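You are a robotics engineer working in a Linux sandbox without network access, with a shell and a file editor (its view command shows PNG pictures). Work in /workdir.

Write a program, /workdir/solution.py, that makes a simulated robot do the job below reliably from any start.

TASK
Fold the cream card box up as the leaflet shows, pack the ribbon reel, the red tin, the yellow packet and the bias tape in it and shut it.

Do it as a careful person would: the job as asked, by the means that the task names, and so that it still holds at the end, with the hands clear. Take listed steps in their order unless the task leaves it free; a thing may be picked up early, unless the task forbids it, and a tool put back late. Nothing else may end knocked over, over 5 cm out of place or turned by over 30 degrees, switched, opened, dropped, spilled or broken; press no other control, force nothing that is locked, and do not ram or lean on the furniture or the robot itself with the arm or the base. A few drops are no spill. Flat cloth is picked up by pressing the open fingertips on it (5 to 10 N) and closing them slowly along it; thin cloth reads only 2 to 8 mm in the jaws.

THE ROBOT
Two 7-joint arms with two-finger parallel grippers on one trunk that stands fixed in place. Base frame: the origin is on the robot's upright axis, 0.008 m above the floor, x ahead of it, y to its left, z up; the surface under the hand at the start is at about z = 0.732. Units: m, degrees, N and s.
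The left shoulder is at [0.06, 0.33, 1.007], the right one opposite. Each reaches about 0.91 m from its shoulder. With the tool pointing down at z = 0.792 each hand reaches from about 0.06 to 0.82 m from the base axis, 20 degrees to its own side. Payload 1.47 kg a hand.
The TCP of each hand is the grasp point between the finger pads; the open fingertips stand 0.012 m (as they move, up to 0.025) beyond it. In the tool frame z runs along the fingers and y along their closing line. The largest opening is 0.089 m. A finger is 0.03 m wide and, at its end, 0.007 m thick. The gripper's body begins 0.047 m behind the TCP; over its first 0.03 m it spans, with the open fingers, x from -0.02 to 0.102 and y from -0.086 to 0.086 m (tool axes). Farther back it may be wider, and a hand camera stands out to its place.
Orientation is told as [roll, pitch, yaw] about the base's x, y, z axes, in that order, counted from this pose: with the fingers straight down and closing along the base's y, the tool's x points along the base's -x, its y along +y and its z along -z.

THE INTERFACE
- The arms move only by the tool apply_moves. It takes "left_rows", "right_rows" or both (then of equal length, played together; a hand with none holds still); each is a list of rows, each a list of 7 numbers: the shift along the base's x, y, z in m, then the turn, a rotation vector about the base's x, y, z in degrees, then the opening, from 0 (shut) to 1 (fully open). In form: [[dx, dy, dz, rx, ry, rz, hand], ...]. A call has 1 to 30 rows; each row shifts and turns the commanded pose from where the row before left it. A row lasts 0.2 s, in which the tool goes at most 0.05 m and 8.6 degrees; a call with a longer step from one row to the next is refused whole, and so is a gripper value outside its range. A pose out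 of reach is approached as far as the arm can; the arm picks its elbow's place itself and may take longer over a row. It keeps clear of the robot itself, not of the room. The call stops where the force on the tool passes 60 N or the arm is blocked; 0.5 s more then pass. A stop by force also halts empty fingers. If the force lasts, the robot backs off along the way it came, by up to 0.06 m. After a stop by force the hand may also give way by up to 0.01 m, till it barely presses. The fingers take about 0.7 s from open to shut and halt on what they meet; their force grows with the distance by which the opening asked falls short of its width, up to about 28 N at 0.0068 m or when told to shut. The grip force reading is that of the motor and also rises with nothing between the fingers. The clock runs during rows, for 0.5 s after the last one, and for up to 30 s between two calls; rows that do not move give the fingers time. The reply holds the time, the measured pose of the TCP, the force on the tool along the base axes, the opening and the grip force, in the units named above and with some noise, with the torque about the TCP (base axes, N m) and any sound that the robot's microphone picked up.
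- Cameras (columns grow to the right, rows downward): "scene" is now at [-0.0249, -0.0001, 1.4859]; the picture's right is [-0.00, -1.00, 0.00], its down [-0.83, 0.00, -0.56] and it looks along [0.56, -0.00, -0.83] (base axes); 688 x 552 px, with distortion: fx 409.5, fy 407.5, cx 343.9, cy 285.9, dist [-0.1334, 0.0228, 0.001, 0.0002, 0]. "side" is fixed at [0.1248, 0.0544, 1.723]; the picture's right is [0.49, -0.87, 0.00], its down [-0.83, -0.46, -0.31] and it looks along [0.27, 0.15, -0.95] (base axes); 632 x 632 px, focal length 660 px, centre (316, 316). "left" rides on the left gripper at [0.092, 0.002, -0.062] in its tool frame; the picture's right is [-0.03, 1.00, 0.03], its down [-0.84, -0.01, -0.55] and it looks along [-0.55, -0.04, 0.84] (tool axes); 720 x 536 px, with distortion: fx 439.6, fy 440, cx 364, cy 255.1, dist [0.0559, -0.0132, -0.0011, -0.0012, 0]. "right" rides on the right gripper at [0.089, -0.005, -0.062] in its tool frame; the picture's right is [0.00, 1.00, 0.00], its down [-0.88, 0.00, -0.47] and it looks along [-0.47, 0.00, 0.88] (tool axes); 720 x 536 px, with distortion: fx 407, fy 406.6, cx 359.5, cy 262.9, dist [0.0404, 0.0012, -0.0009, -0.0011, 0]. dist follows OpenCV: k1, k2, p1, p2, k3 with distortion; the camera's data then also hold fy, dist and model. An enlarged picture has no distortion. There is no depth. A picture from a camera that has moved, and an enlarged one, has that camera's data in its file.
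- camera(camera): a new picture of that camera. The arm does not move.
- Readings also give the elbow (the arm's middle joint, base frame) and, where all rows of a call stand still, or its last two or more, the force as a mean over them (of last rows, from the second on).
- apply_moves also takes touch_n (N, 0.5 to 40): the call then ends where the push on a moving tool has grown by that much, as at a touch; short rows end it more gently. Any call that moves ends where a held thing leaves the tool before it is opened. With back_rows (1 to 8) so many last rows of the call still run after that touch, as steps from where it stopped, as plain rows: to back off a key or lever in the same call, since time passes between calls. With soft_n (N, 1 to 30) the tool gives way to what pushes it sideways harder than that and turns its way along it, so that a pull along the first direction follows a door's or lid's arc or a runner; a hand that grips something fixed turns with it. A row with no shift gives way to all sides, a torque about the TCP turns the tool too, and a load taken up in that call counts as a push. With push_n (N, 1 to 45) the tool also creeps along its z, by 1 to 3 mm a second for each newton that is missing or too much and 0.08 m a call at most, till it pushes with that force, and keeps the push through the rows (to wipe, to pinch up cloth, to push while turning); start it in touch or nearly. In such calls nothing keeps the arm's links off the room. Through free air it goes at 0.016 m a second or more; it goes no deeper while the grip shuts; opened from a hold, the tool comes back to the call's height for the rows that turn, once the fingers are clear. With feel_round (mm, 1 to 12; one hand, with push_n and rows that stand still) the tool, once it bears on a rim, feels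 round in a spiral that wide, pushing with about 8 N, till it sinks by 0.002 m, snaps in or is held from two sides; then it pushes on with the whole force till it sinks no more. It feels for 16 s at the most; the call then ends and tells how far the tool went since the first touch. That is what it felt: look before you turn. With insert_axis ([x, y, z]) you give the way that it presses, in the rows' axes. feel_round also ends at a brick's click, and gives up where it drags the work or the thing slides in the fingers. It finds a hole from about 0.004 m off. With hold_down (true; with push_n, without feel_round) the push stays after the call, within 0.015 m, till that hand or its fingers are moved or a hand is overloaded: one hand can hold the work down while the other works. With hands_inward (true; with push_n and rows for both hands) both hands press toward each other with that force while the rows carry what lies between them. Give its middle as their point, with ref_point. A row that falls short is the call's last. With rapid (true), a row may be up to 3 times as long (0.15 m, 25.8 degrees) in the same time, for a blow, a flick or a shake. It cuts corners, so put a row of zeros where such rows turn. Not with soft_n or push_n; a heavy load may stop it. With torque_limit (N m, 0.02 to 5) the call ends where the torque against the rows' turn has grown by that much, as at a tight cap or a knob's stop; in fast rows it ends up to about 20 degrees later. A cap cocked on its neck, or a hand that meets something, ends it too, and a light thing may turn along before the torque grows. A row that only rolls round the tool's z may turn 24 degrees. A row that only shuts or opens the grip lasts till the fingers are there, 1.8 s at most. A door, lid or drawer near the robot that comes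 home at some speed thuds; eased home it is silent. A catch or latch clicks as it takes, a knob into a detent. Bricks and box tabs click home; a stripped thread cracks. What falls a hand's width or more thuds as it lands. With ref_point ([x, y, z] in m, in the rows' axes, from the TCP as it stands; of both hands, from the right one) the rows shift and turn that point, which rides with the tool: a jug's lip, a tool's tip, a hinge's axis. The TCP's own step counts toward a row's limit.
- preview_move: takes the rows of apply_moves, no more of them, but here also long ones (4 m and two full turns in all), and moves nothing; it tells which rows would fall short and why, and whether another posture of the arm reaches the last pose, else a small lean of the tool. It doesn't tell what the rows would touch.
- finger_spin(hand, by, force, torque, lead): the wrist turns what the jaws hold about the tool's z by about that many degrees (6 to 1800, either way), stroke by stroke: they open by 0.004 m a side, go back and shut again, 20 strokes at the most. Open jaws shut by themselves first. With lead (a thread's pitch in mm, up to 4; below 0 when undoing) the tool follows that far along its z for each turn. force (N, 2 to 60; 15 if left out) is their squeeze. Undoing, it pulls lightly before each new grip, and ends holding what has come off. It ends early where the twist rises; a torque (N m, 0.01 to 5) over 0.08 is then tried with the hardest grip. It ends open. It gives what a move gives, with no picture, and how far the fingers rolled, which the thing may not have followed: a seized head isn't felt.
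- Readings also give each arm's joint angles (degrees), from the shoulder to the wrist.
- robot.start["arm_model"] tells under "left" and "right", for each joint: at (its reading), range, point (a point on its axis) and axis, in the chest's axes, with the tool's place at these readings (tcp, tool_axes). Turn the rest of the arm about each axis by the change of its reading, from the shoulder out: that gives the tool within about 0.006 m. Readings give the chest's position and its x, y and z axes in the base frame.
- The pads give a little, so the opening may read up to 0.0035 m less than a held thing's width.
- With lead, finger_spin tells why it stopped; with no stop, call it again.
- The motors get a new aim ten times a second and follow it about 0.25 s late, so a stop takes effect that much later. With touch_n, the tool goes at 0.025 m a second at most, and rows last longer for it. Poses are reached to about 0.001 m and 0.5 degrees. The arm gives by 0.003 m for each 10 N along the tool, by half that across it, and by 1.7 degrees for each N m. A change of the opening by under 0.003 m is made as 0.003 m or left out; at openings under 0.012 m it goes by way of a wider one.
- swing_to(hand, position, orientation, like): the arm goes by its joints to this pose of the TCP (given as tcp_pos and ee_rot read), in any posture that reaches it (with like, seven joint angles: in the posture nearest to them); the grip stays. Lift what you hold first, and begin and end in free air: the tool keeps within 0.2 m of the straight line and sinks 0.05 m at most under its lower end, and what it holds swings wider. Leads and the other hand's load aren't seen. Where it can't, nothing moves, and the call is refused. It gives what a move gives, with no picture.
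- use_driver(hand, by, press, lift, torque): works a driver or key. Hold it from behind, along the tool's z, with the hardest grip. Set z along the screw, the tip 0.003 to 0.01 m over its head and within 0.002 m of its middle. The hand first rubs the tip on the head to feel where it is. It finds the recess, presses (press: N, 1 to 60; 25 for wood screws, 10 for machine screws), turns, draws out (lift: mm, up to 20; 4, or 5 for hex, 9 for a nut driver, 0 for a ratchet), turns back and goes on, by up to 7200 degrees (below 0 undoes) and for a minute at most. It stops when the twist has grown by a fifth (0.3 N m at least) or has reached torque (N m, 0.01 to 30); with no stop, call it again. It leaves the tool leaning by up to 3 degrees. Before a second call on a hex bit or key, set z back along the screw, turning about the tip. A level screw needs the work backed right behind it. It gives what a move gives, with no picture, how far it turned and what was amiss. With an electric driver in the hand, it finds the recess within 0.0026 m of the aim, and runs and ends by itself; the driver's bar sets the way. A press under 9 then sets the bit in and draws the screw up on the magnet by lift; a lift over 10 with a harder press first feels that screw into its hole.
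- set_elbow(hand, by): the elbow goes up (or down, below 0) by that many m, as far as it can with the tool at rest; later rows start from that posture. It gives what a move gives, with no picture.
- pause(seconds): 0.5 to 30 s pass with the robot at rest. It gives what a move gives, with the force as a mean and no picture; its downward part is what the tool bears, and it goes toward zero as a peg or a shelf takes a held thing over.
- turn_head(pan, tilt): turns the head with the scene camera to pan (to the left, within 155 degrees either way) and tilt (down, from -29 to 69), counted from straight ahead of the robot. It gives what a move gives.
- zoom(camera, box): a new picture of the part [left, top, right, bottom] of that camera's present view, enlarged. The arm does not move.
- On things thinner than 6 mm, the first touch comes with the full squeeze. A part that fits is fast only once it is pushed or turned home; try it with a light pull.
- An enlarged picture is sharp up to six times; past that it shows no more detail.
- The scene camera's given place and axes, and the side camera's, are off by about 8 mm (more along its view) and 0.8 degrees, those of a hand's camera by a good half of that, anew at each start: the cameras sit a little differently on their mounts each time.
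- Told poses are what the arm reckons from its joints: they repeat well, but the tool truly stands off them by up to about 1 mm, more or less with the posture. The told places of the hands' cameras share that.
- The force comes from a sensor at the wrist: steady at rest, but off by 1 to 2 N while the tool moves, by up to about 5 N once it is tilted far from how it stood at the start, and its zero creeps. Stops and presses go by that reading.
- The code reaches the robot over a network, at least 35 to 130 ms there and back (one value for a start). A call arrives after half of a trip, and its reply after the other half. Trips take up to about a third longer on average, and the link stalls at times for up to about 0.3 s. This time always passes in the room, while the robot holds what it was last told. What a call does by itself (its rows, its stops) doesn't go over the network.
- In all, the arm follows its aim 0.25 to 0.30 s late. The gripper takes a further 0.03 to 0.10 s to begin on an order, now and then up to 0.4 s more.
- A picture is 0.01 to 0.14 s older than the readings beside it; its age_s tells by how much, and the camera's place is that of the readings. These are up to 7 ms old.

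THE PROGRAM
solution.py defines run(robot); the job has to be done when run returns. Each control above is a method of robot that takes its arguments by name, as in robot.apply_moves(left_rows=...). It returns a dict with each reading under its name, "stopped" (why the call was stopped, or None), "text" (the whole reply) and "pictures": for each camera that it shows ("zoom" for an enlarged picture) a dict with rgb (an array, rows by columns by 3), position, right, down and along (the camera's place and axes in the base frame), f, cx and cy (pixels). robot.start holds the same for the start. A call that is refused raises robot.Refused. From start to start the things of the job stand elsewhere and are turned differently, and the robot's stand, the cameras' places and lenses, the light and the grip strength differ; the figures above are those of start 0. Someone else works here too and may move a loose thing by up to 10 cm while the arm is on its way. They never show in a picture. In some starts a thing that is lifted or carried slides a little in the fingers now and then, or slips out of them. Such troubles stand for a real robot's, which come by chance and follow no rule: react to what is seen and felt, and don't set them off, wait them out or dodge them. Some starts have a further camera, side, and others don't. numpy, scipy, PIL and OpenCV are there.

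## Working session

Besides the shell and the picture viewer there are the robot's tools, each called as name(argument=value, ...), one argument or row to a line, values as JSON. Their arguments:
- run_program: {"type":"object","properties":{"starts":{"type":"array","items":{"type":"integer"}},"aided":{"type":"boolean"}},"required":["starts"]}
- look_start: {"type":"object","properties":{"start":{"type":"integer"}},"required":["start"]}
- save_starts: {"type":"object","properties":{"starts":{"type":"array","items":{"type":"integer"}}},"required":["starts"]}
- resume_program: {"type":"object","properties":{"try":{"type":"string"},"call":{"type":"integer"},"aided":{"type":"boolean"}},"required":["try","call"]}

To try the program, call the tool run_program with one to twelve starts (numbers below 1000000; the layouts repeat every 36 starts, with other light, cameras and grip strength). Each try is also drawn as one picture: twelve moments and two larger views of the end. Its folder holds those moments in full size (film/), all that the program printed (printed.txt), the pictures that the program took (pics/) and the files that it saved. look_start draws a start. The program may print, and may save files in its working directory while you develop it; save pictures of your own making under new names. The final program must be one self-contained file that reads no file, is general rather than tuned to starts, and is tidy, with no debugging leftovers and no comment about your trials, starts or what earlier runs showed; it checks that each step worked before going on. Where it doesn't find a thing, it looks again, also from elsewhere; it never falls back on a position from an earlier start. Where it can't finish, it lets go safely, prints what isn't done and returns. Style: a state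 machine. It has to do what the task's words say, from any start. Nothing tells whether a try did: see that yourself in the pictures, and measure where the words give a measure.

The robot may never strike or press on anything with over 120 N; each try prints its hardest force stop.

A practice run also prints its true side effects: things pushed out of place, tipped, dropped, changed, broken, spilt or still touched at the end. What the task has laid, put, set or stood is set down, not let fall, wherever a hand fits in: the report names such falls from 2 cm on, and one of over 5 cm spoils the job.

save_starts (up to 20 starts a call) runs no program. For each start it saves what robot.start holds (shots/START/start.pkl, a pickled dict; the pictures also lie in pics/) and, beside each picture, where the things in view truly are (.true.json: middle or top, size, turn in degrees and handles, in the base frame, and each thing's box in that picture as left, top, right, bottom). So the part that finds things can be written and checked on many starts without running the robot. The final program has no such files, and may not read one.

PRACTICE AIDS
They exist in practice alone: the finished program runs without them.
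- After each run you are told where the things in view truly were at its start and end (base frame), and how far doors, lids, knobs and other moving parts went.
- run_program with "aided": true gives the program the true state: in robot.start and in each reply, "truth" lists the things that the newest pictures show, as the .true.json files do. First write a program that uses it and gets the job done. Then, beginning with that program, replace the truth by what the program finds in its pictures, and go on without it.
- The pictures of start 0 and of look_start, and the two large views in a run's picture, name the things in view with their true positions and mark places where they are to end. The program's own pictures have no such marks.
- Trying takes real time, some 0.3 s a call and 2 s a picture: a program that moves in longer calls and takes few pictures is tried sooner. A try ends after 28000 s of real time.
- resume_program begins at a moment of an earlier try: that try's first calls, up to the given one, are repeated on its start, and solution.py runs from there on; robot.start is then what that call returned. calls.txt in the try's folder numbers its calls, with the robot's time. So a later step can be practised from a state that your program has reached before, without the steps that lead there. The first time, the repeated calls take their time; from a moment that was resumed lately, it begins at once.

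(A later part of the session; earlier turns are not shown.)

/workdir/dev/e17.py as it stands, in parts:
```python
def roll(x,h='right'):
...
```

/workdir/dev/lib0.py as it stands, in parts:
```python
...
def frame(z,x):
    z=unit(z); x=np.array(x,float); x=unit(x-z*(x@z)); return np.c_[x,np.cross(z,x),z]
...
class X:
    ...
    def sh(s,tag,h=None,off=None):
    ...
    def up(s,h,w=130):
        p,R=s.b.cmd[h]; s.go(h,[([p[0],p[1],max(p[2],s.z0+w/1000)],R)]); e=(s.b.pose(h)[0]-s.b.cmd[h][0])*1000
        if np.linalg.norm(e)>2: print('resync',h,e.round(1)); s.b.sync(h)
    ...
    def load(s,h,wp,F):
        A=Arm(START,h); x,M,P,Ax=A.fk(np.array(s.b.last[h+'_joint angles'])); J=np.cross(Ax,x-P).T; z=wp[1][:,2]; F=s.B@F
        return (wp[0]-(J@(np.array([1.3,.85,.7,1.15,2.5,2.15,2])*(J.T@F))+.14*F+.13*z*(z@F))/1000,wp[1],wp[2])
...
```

View /workdir/m.png

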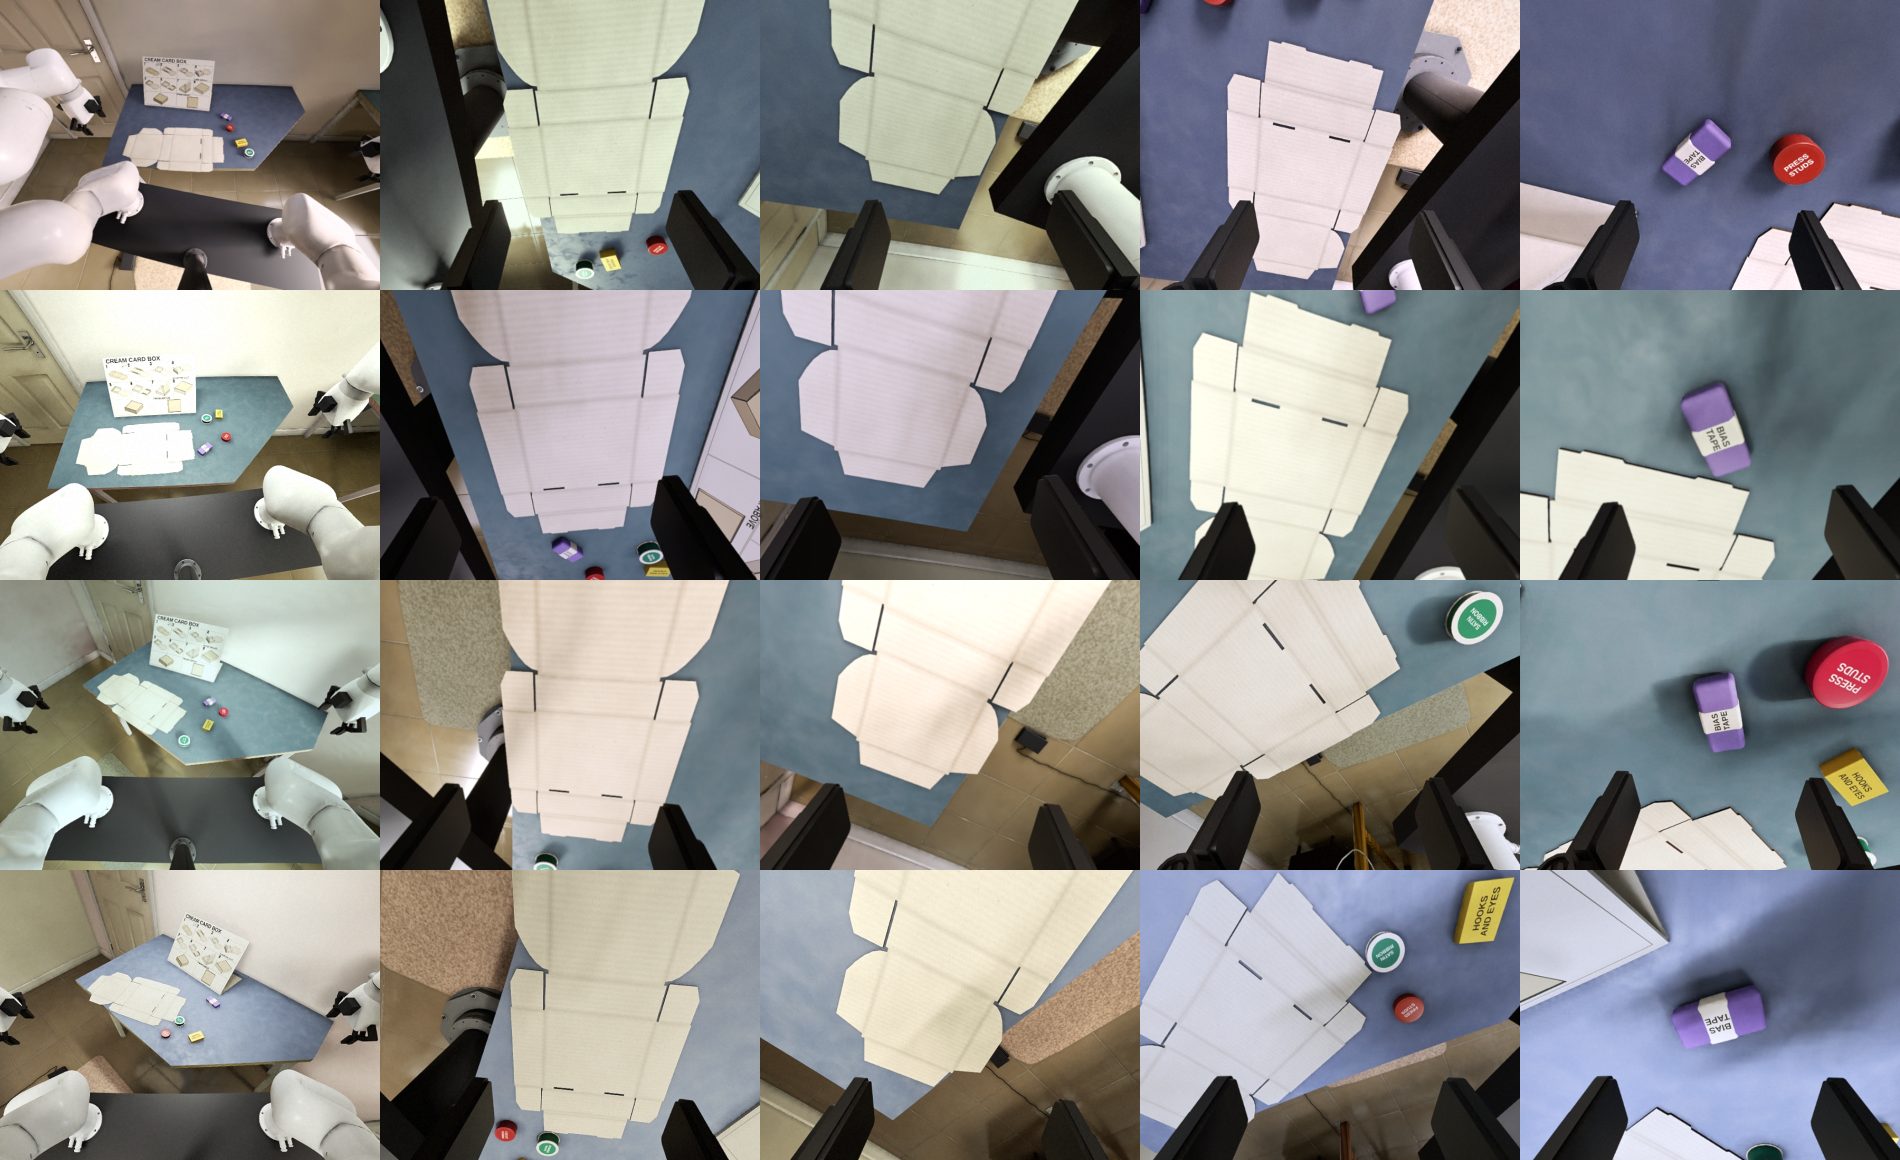

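```bash
mkdir -p /workdir/src && cd /workdir && cat > src/a_model.py <<'E'
"""Fold the cream card box, pack the four notions in it and shut it.

Units are mm, degrees and N.  Places on the box are given in its own frame: the
origin lies on the table under the middle of its floor, v points to the lid, u
to the far side wall and w up.  The job itself is the state machine in Job.
"""
from collections import Counter, namedtuple
from enum import Enum, auto

import cv2
import numpy as np
from scipy import ndimage
from scipy.optimize import least_squares
from scipy.spatial.transform import Rotation

LEFT, RIGHT, SCENE = "left", "right", "scene"
HANDS = (LEFT, RIGHT)
UP = np.array([0.0, 0.0, 1.0])


class Setback(Exception):
    """A step did not work and may be tried again."""


class GiveUp(Exception):
    """The job cannot be finished."""


# ---------------------------------------------------------------- geometry

def cos(angle):
    return np.cos(np.radians(angle))


def sin(angle):
    return np.sin(np.radians(angle))


def wrap(angle, period=360):
    return (angle + period / 2) % period - period / 2


def heading(angle):
    return np.array([cos(angle), sin(angle), 0.0])


def bearing(vector):
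    return np.degrees(np.arctan2(vector[..., 1], vector[..., 0]))


def span(vector):
    """Level length of one or many vectors."""
    return np.hypot(vector[..., 0], vector[..., 1])


def turn(axis, angle):
    return Rotation.from_rotvec(np.radians(angle) * np.asarray(axis, float)).as_matrix()


class Frame(namedtuple("Frame", "x y z yaw")):
    """A level frame, told in the robot's base frame."""

    def vector(self, local):
        return np.asarray(local, float) @ turn(UP, self.yaw).T

    def point(self, local):
        return self.vector(local) + self[:3]

    def local(self, point):
        return (np.asarray(point, float) - self[:3]) @ turn(UP, self.yaw)

    def toward(self, other, share):
        return Frame(*(np.array(self) + share * (np.array(other) - self)))


# ---------------------------------------------------------------- the blank

CARD = 3.0
FAR, NEAR = 1, -1
BACK, FRONT = 1, -1

Panel = namedtuple("Panel", "parent hinge outward outline")


def cut_blank():
    """The panels of the flat blank, each hinged to its parent."""
    def across(parent, hinge, *half):
        outline = list(half) + [(-u, v) for u, v in reversed(half)]
        return Panel(parent, (0, hinge), 90 * np.sign(hinge), outline)

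    panels = {
        "floor": across(None, 0, (86.5, -81.5), (86.5, 81.6)),
        "front": across("floor", -81.5, (87.9, -81.5), (87.9, -134.7)),
        "rim": across("front", -134.7, (83.6, -134.7), (83.3, -141.4)),
        "inner": across("rim", -141.4, (83.3, -141.4), (80.8, -192.2), (65, -192.2),
                        (61.5, -195.4), (33.5, -195.4), (30, -192.2)),
        "back": across("floor", 81.6, (86.5, 81.6), (86.5, 134.5)),
        "lid": across("back", 134.5, (82.2, 134.5), (82.2, 287.7)),
        "flap": across("lid", 287.7, (77.4, 287.7), (65.2, 332.7)),
    }
    side = np.array([(86.5, -78.2), (139.7, -78.2), (139.7, 78.2), (86.5, 78.2)])
    ear = np.array([(90.4, 78.2), (137.7, 78.2), (137.7, 118.3), (128.3, 138.1), (90.4, 138.1)])
    wing = np.array([(82.2, 141.4), (91.5, 143.3), (101.5, 150.3), (110, 159.8), (119, 174),
                     (127.2, 190.7), (127.2, 263.2), (82.2, 281.3)])
    for su in (FAR, NEAR):
        panels["side", su] = Panel("floor", (86.5 * su, 0), 90 - 90 * su, side * (su, 1))
        panels["wing", su] = Panel("lid", (82.2 * su, 0), 90 - 90 * su, wing * (su, 1))
        for sv in (BACK, FRONT):
            panels["ear", su, sv] = Panel(("side", su), (0, 78.2 * sv), 90 * sv, ear * (su, sv))
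    return panels


PANELS = cut_blank()


def folded_outline(name, folds):
    """A panel's mid-plane outline in the box frame, given the angles of the creases."""
    points = np.array([(u, v, CARD / 2) for u, v in PANELS[name].outline])
    while name is not None:
        panel = PANELS[name]
        hinge = np.array([*panel.hinge, CARD / 2])
        crease = turn(heading(panel.outward - 90), folds.get(name, 0))
        points = hinge + (points - hinge) @ crease.T
        name = panel.parent
    return points
E
cat > src/b_vision.py <<'E'


# ---------------------------------------------------------------- vision

TABLE_Z = 732.0
REEL, TIN, PACKET, TAPE = "ribbon reel", "red tin", "yellow packet", "bias tape"
ROUND = (REEL, TIN)
ITEM_HEIGHT = 18.0
REEL_LABEL = 0.72

Item = namedtuple("Item", "name centre length width yaw")


class Grid:
    """A level raster: rows run along the base's x, columns along its y."""

    def __init__(self, centre, radius, cell):
        self.corner, self.cell = np.asarray(centre[:2], float) - radius, cell
        self.shape = (int(2 * radius / cell) + 1,) * 2
        self.xy = self.corner + cell * np.moveaxis(np.indices(self.shape), 0, -1)

    def points(self, z):
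        return np.dstack([self.xy, np.full(self.shape, z)])

    def fill(self, polygons):
        mask = np.zeros(self.shape, np.uint8)
        for polygon in polygons:
            cells = (polygon[:, :2] - self.corner) / self.cell
            cv2.fillPoly(mask, [np.round(cells[:, ::-1]).astype(np.int32)], 1)
        return mask > 0

    def hull(self, mask):
        return cv2.convexHull(self.xy[mask].astype(np.float32))[:, 0]

    def distance(self, mask):
        """Distance from the marked cells, negative inside them."""
        if not mask.any():
            return np.full(self.shape, 1000.0)
        return self.cell * (ndimage.distance_transform_edt(~mask) - ndimage.distance_transform_edt(mask))

    def read(self, values, points):
        cells = (np.asarray(points)[..., :2] - self.corner) / self.cell
        return ndimage.map_coordinates(values, np.moveaxis(cells, -1, 0), order=1, mode="nearest")


WORKSPACE = Grid((650, 50), 750, 5)


class Camera:
    """What is learnt about one camera: its mounting error and how it renders colours."""

    def __init__(self, slack):
        self.slack = slack * np.array([8, 8, 8, 0.8, 0.8, 0.8])
        self.mount = np.zeros(6)
        self.white = None
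        self.table_blue = None


class View:
    """A picture that can be read at points of the base frame."""

    def __init__(self, camera, picture):
        self.camera, self.picture = camera, picture
        self.rgb = cv2.GaussianBlur(picture["rgb"].astype(np.float32), (0, 0), 0.8) + 10
        self.axes = np.array([picture["right"], picture["down"], picture["along"]], float)
        if camera.white is None:
            self.learn_colours()

    @property
    def eye(self):
        return 1000 * np.asarray(self.picture["position"]) + self.camera.mount[:3] @ self.axes

    def project(self, points):
        picture = self.picture
        rays = (points - self.eye) @ (turn(self.camera.mount[3:], 1) @ self.axes).T
        x, y = np.moveaxis(rays[..., :2] / np.maximum(rays[..., 2:], 1), -1, 0)
        if picture.get("dist") is not None:
            k1, k2, p1, p2, k3 = picture["dist"]
            x, y = np.clip(x, -3, 3), np.clip(y, -3, 3)
            r2 = np.minimum(x * x + y * y, 2)
            k = 1 + k1 * r2 + k2 * r2 ** 2 + k3 * r2 ** 3
            x, y = (x * k + 2 * p1 * x * y + p2 * (r2 + 2 * x * x),
                    y * k + 2 * p2 * x * y + p1 * (r2 + 2 * y * y))
        return np.stack([picture["f"] * x + picture["cx"],
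                         picture.get("fy", picture["f"]) * y + picture["cy"]], -1)

    def colours(self, pixels):
        """Colours at a 2-D array of pixels; almost black outside the picture."""
        return cv2.remap(self.rgb, np.clip(pixels, -9, 9999).astype(np.float32), None,
                         cv2.INTER_LINEAR, borderValue=(1, 1, 1))

    def learn_colours(self):
        """In front of the robot the brightest thing is card, and the bluest the table."""
        rgb = self.colours(self.project(Grid((560, 120), 260, 5).points(TABLE_Z))).reshape(-1, 3)
        rgb = rgb[rgb.max(1) > 50]
        if len(rgb) < 200:
            raise Setback("the table is not in view")
        blue = np.log(rgb[:, 2] / rgb[:, 0])
        white = np.median(rgb[rgb[:, 0] >= np.percentile(rgb[:, 0], 80)], axis=0)
        self.camera.white = white
        self.camera.table_blue = np.percentile(blue, 90) - np.log(white[2] / white[0])

    def tints(self, pixels):
        """Brightness, and red and blue against green, all relative to the card."""
        rgb = self.colours(pixels) / self.camera.white
        return rgb.mean(-1), np.log(rgb[..., 0] / rgb[..., 1]), np.log(rgb[..., 2] / rgb[..., 1])

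    def card_and_table(self, pixels):
        light, red, blue = self.tints(pixels)
        table = (blue - red > 0.45 * self.camera.table_blue) & (light > 0.13)
        return ~table & (light > 0.4) & (blue - red > -0.3) & (abs(red) < 0.2), table

    def item_mask(self, name, pixels):
        light, red, blue = self.tints(pixels)
        return (light > 0.13) & {
            REEL: (red < -0.3) & (blue < 0.02 - 0.1 * red) & (red + blue < -0.4) & (light > 0.3),
            TIN: (red > 0.4) & (blue > -0.3) & (blue < 0.6 * red),
            PACKET: (blue < -0.4) & (red < -0.3 * blue) & (red > -0.15) & (light > 0.25),
            TAPE: (red > 0.08) & (blue > 0.3) & (blue > 1.2 * red),
        }[name]

    def faces(self, box, folds):
        """The panels' outlines in the box frame, each on its face toward the camera."""
        eye, faces = box.local(self.eye), []
        for name in PANELS:
            points = folded_outline(name, folds)
            normal = np.cross(points, np.roll(points, -1, 0)).sum(0)
            normal *= np.sign(normal @ (eye - points[0])) / np.linalg.norm(normal)
            faces.append(points + normal * CARD / 2)
        return faces

    def silhouette(self, box, folds):
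        """Points of the box that lie on its silhouette, and the outward normals in the picture."""
        faces = self.faces(box, folds)
        mask = np.zeros(self.rgb.shape[:2], np.uint8)
        points, ahead = [], []
        for face in faces:
            cv2.fillPoly(mask, [np.round(self.project(box.point(face))).astype(np.int32)], 1)
            for a, b in zip(face, np.roll(face, -1, 0)):
                length = np.linalg.norm(b - a)
                for along in np.arange(4, length - 3, 4):
                    points.append(a + (b - a) * along / length)
                    ahead.append(a + (b - a) * (along + 1) / length)
        mask = cv2.morphologyEx(mask, cv2.MORPH_CLOSE, np.ones((9, 9), np.uint8))
        pixels = self.project(box.point(points))
        normals = (self.project(box.point(ahead)) - pixels) @ [[0, 1], [-1, 0]]
        normals /= np.linalg.norm(normals, axis=1, keepdims=True) + 1e-9
        before, after = (ndimage.map_coordinates(mask, (pixels + k * normals).T[::-1], order=0, cval=9)
                         .astype(int) for k in (-3, 3))
        keep = before + after == 1
        return np.array(points)[keep], (normals * (before - after)[:, None])[keep]

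    def match(self, box, folds, reach):
        """Pair silhouette points with the nearest step from card to table within reach pixels."""
        points, normals = self.silhouette(box, folds)
        if not len(points):
            return Match(self, points, normals, normals, 0.0)
        pixels = self.project(box.point(points))
        steps = np.arange(-reach - 8.0, reach + 9.0)
        lines = pixels[:, None] + steps[:, None] * normals[:, None]
        card, table = self.card_and_table(lines)
        red = self.colours(lines)[..., 0] / self.camera.white[0]
        drop = -np.gradient(red, axis=1)
        edge = ((drop > 0.02) & (drop == ndimage.maximum_filter1d(drop, 9, axis=1))
                & np.roll(card, 3, 1) & np.roll(table, -7, 1) & (abs(steps) <= reach))
        rows = np.flatnonzero(edge.any(1))
        best = np.where(edge, abs(steps), np.inf).argmin(1)[rows]
        a, b, c = (drop[rows, best + k] for k in (-1, 0, 1))
        offset = steps[best] + 0.5 * (a - c) / (a - 2 * b + c - 1e-6)
        found = pixels[rows] + offset[:, None] * normals[rows]
        return Match(self, points[rows], normals[rows], found, len(rows) / len(points))


class Match(namedtuple("Match", "view points normals found share")):
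    def misfit(self, box):
        """Misfit in pixels; high points count less, as the creases' angles are inexact."""
        miss = ((self.view.project(box.point(self.points)) - self.found) * self.normals).sum(1)
        return miss / (1 + self.points[:, 2] / 25)


def search_box(view, guess, folds, yaws):
    """Rough place of the box anywhere in the view, at one of the given yaws."""
    card, table = view.card_and_table(view.project(WORKSPACE.points(guess.z)))
    seen = card.astype(np.float32) - table
    patch = Grid(guess, 380, WORKSPACE.cell)
    eye, results = view.eye, []
    outlines = [folded_outline(name, folds) for name in PANELS]
    for yaw in yaws:
        rays = [guess._replace(yaw=yaw).point(outline) - eye for outline in outlines]
        inside = patch.fill([eye + ray * (guess.z - eye[2]) / ray[:, 2:] for ray in rays]).astype(np.float32)
        template = 3 * inside - 2 * cv2.dilate(inside, np.ones((9, 9), np.uint8))
        _, score, _, (column, row) = cv2.minMaxLoc(cv2.matchTemplate(seen, template, cv2.TM_CCORR))
        results.append((score, Frame(*(WORKSPACE.xy[row, column] + 380), guess.z, yaw)))
    return max(results)[1]


def fit_box(views, box, folds):
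    """Refine the box's place; also give the share of its silhouette found and the doubt in mm."""
    def moved(step):
        return box._replace(x=box.x + step[0], y=box.y + step[1], yaw=box.yaw + step[2] / 2)

    def misfit(step):
        return np.concatenate([match.misfit(moved(step)) for match in matches] + [step / 50])

    for reach in (24, 12, 6, 3):
        matches = [view.match(box, folds, reach) for view in views]
        matches = [match for match in matches if match.share]
        if not matches:
            return box, 0.0, np.inf
        result = least_squares(misfit, np.zeros(3), loss="cauchy", f_scale=reach / 4)
        box = moved(result.x)
    doubt = 3 / (np.linalg.svd(result.jac, compute_uv=False)[-1] + 1e-6)
    return box, max(match.share for match in matches), doubt


def calibrate(matches, box, z_doubt):
    """Solve for the flat blank's place and the cameras' mounting errors together."""
    cameras = list(dict.fromkeys(match.view.camera for match in matches))

    def misfit(values):
        for camera, mount in zip(cameras, values[4:].reshape(-1, 6)):
            camera.mount = mount * camera.slack
        moved = Frame(*(box + values[:4]))
        return np.concatenate([match.misfit(moved) / 3 for match in matches]
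                              + [values[2:3] / z_doubt, values[4:]])

    result = least_squares(misfit, np.zeros(4 + 6 * len(cameras)))
    return Frame(*(box + result.x[:4])), 3 * np.sqrt(np.mean(misfit(result.x) ** 2))


def find_item(view, name, z, grid, allowed=True):
    """The footprint of an item that rests at height z, found by its colour, or None."""
    mask = view.item_mask(name, view.project(grid.points(z + ITEM_HEIGHT))) & allowed
    mask = ndimage.binary_opening(mask, iterations=2)
    bridge = 20 if name == TAPE else 1
    labels, _ = ndimage.label(grid.distance(mask) <= bridge)
    sizes = np.bincount(labels[mask], minlength=1) * grid.cell ** 2
    eye = view.eye
    for label in np.argsort(-sizes)[:4]:
        if sizes[label] < 250:
            break
        shape = grid.hull(mask & (labels == label))
        if name != REEL:
            foot = eye[:2] + (shape - eye[:2]) * (eye[2] - z - 2) / (eye[2] - z - ITEM_HEIGHT)
            area, shape = cv2.intersectConvexConvex(shape, foot.astype(np.float32))
            if area <= 0:
                continue
        centre, size, yaw = cv2.minAreaRect(shape)
        width, length = np.sort(size) / (REEL_LABEL if name == REEL else 1)
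        if name in ROUND and width > 0.75 * length:
            width = length
        if 25 < width < 62 and (55 if name == TAPE else 36) < length < 88:
            return Item(name, np.array([*centre, z]), length, width, yaw + 90 * (size[1] > size[0]))
    return None
E
cat > dev/tv.py <<'E'
import pickle,json,sys,time
exec(open('src/a_model.py').read()+open('src/b_vision.py').read())
np.set_printoptions(precision=1,suppress=True,linewidth=200)
CEN={'':(0,0),' left side':(-113.1,0),' right side':(113.1,0),' front wall':(0,-108.2),' back wall':(0,108.2),' wall top':(0,-138.1),' inner wall':(0,-167.5),' lid':(0,211.2),' lid flap':(0,310.2),
' left back ear':(-113.1,107.7),' right back ear':(113.1,107.7),' left front ear':(-113.1,-107.7),' right front ear':(113.1,-107.7)}
def truebox(T):
    T={t['name']:t for t in T}; A=[];B=[]
    for k,c in CEN.items():
        if 'cream card box'+k in T: A.append(c); B.append(T['cream card box'+k]['centre'][:2])
    A=np.array(A)@[1,1j]; B=1000*np.array(B)@[1,1j]; r=np.vdot(A-A.mean(),B-B.mean()); r/=abs(r); o=B.mean()-r*A.mean()
    return Frame(o.real,o.imag,1000*T['cream card box']['foot_top_z'][0],np.degrees(np.angle(r)))
def ierr(it,t):
    if it is None: return 'NONE'
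    e=it.centre[:2]-1000*np.array(t['centre'][:2])
    return '%.0f/%+.0f%+.0f/%.0f'%(np.hypot(*e),it.length-1000*t['size'][0],it.width-1000*t['size'][1],0 if it.name in ROUND else wrap(it.yaw-t['yaw'],180))
if __name__=='__main__':
  for s in (9,12,17,13,21,27,33,4,10,16):
    D=pickle.load(open(f'runs/054_start{s}/D.pkl','rb')); tb=truebox(D['truth']); t0=time.time()
    S,L,R=Camera(1),Camera(.6),Camera(.6)
    sc=View(S,D['scene']); box=search_box(sc,Frame(500,100,TABLE_Z,0),{},range(-180,180,4)); e0=np.array(box)-tb
    M=[];sh=[]
    for c,k in((S,'zoom'),(L,'l1'),(L,'l2'),(R,'r1')):
        v=View(c,D[k]); b=search_box(v,box,{},box.yaw+np.arange(-4,5,2)); b,share,doubt=fit_box([v],b,{}); M.append(v.match(b,{},8)); sh.append(M[-1].share*10)
    b1,r1=calibrate(M,box,30); b2,r2=calibrate([m.view.match(b1,{},3) for m in M],b1._replace(z=1000*D['touch']),.1)
    print(s,e0,np.array(sh),'z %.1f'%(b1.z-tb.z),(np.array(b2)-tb)*[1,1,1,10],'%.2f %.2f'%(r1,r2),'blue',np.array([c.table_blue*10 for c in(S,L,R)]),'%.1fs'%(time.time()-t0))
    o=[]
    for n in(REEL,TIN,PACKET,TAPE):
        t=D[n+'t']; g=Grid(1000*np.array(t['centre']),110,1)
        o.append(' '.join(ierr(find_item(v,n,b2.z,g),t) for v in(M[0].view,View(R,D[n]))))
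    print('    ',' | '.join(o))
E
python3 dev/tv.py
```

```text
9 [21.9  3.9 -5.  -0.7] [7.2 5.9 7.1 6.2] z -2.0 [0.9 1.4 0.4 1.9] 0.46 0.38 blue [3.6 3.6 3.6] 0.8s
     4/-1-1/0 3/+2+2/0 | 4/+1+1/0 2/-0-0/0 | 3/-2+1/1 2/+0+0/1 | 2/-2-5/-0 1/-3-3/1
12 [-6.   4.7  1.   1.1] [10.   8.1  8.9  8.9] z 5.0 [ 0.3  0.6  0.3 -0.5] 0.47 0.35 blue [1.9 3.2 2.7] 0.8s
     2/-1-1/0 2/+0+0/0 | 2/-1-1/0 1/-2-2/0 | 1/-2+1/0 0/-1-0/0 | 2/-6-4/-1 1/-4-2/-0
17 [ 6.  -6.1  0.  -1. ] [7.4 5.7 6.5 5.2] z 3.2 [-0.8  0.4  0.4 -0.8] 0.51 0.40 blue [2.3 3.1 2.8] 0.7s
     1/-1-1/0 2/+2+2/0 | 7/+1-18/0 1/-2-2/0 | 3/-2-0/-1 1/-2-1/-1 | NONE 0/-4-2/1
13 [ 27.1  11.3 -17.   -0.3] [5.9 5.1 4.7 4.2] z -3.7 [2.2 1.1 0.1 0.2] 1.16 0.40 blue [3.7 4.2 4.2] 0.7s
     4/-1-1/0 3/+1+1/0 | 4/-1-1/0 3/-2-2/0 | 3/-8-3/-1 3/-2-1/0 | 2/-10-9/1 1/-5-5/1
21 [18.7  8.5 -5.   0.3] [6.7 7.4 2.  5.9] z 1.2 [ 1.7 63.4  0.1 -1.6] 2.71 2.32 blue [3.2 4.4 3.9] 0.8s
     60/-1-1/0 62/+1+1/0 | 64/-4-4/0 62/-3-3/0 | 58/-2-6/0 61/-5-2/0 | 60/-3-5/-2 61/-3-2/-1
27 [ 24.1  15.9 -14.   -1.2] [7.9 4.9 7.5 5.5] z -0.4 [-0.1 -0.4 -0.  -1.4] 1.04 0.27 blue [1.9 2.8 2.4] 0.8s
     1/-2-2/0 2/+2+2/0 | 4/-2-2/0 2/-1-1/0 | NONE 1/-3-1/-1 | NONE 1/-1-3/-0
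33 [12.   7.1  0.  -0.2] [8.6 9.4 7.7 7.7] z 3.0 [-0.3  0.4  0.1  0.7] 0.58 0.38 blue [1.9 2.5 2.7] 0.8s
     1/-1-1/0 3/+1+1/0 | NONE NONE | 2/-3-5/1 1/-2-0/1 | 2/-7-6/0 1/-3-4/-0
4 [18.  -1.   1.  -1.7] [ 9.2  9.6 10.   4.5] z -2.2 [ 0.2  0.7  0.3 -0.6] 0.53 0.38 blue [3.8 4.3 3.8] 0.8s
     2/-2-2/0 2/+1+1/0 | 2/-0-0/0 2/-0-0/0 | 2/-3-2/-0 1/-2-2/-0 | 2/-3-2/0 1/-3-1/-0
10 [ 19.8  14.7 -13.    1.7] [8.7 5.5 7.2 5.2] z -5.0 [1.1 0.3 0.7 1.6] 1.37 0.38 blue [2.9 2.9 3. ] 0.8s
     4/-1-1/0 2/+2+2/0 | NONE 3/-1-1/0 | 1/-5+1/0 3/-1+0/1 | 0/-1-3/0 3/-2-2/-0
16 [ 35.2  19.4 -10.    1.3] [6.7 6.5 7.6 5.3] z -1.7 [-0.2  0.3  0.5 -2.5] 0.76 0.25 blue [3.8 3.5 1.2] 0.8s
     1/-1-1/0 2/+1+1/0 | 1/+0+0/0 1/-1-1/0 | 2/-0-3/1 0/-0-1/0 | 2/-5-8/0 NONE
```

```bash
cd /workdir && ls && ls dev src
```

```text
dev
last.sh
lastn.sh
m.png
m2.png
mont.py
pics
runs
shots
solution.py
src
start0
summ.py
dev:
c2.py
clear.py
e1.py
e10.py
e11.py
e12.py
e13.py
e14.py
e15.py
e16.py
e17.py
e18.py
e19.py
e2.py
e20.py
e21.py
e22.py
e23.py
e24.py
e25.py
e26.py
e27.py
e28.py
e3.py
e4.py
e5.py
e6.py
e7.py
e8.py
e9.py
fing.py
fitk.py
front.py
geo.py
lib0.py
r2.py
rect.py
top.py
tv.py

src:
a_model.py
b_vision.py
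```

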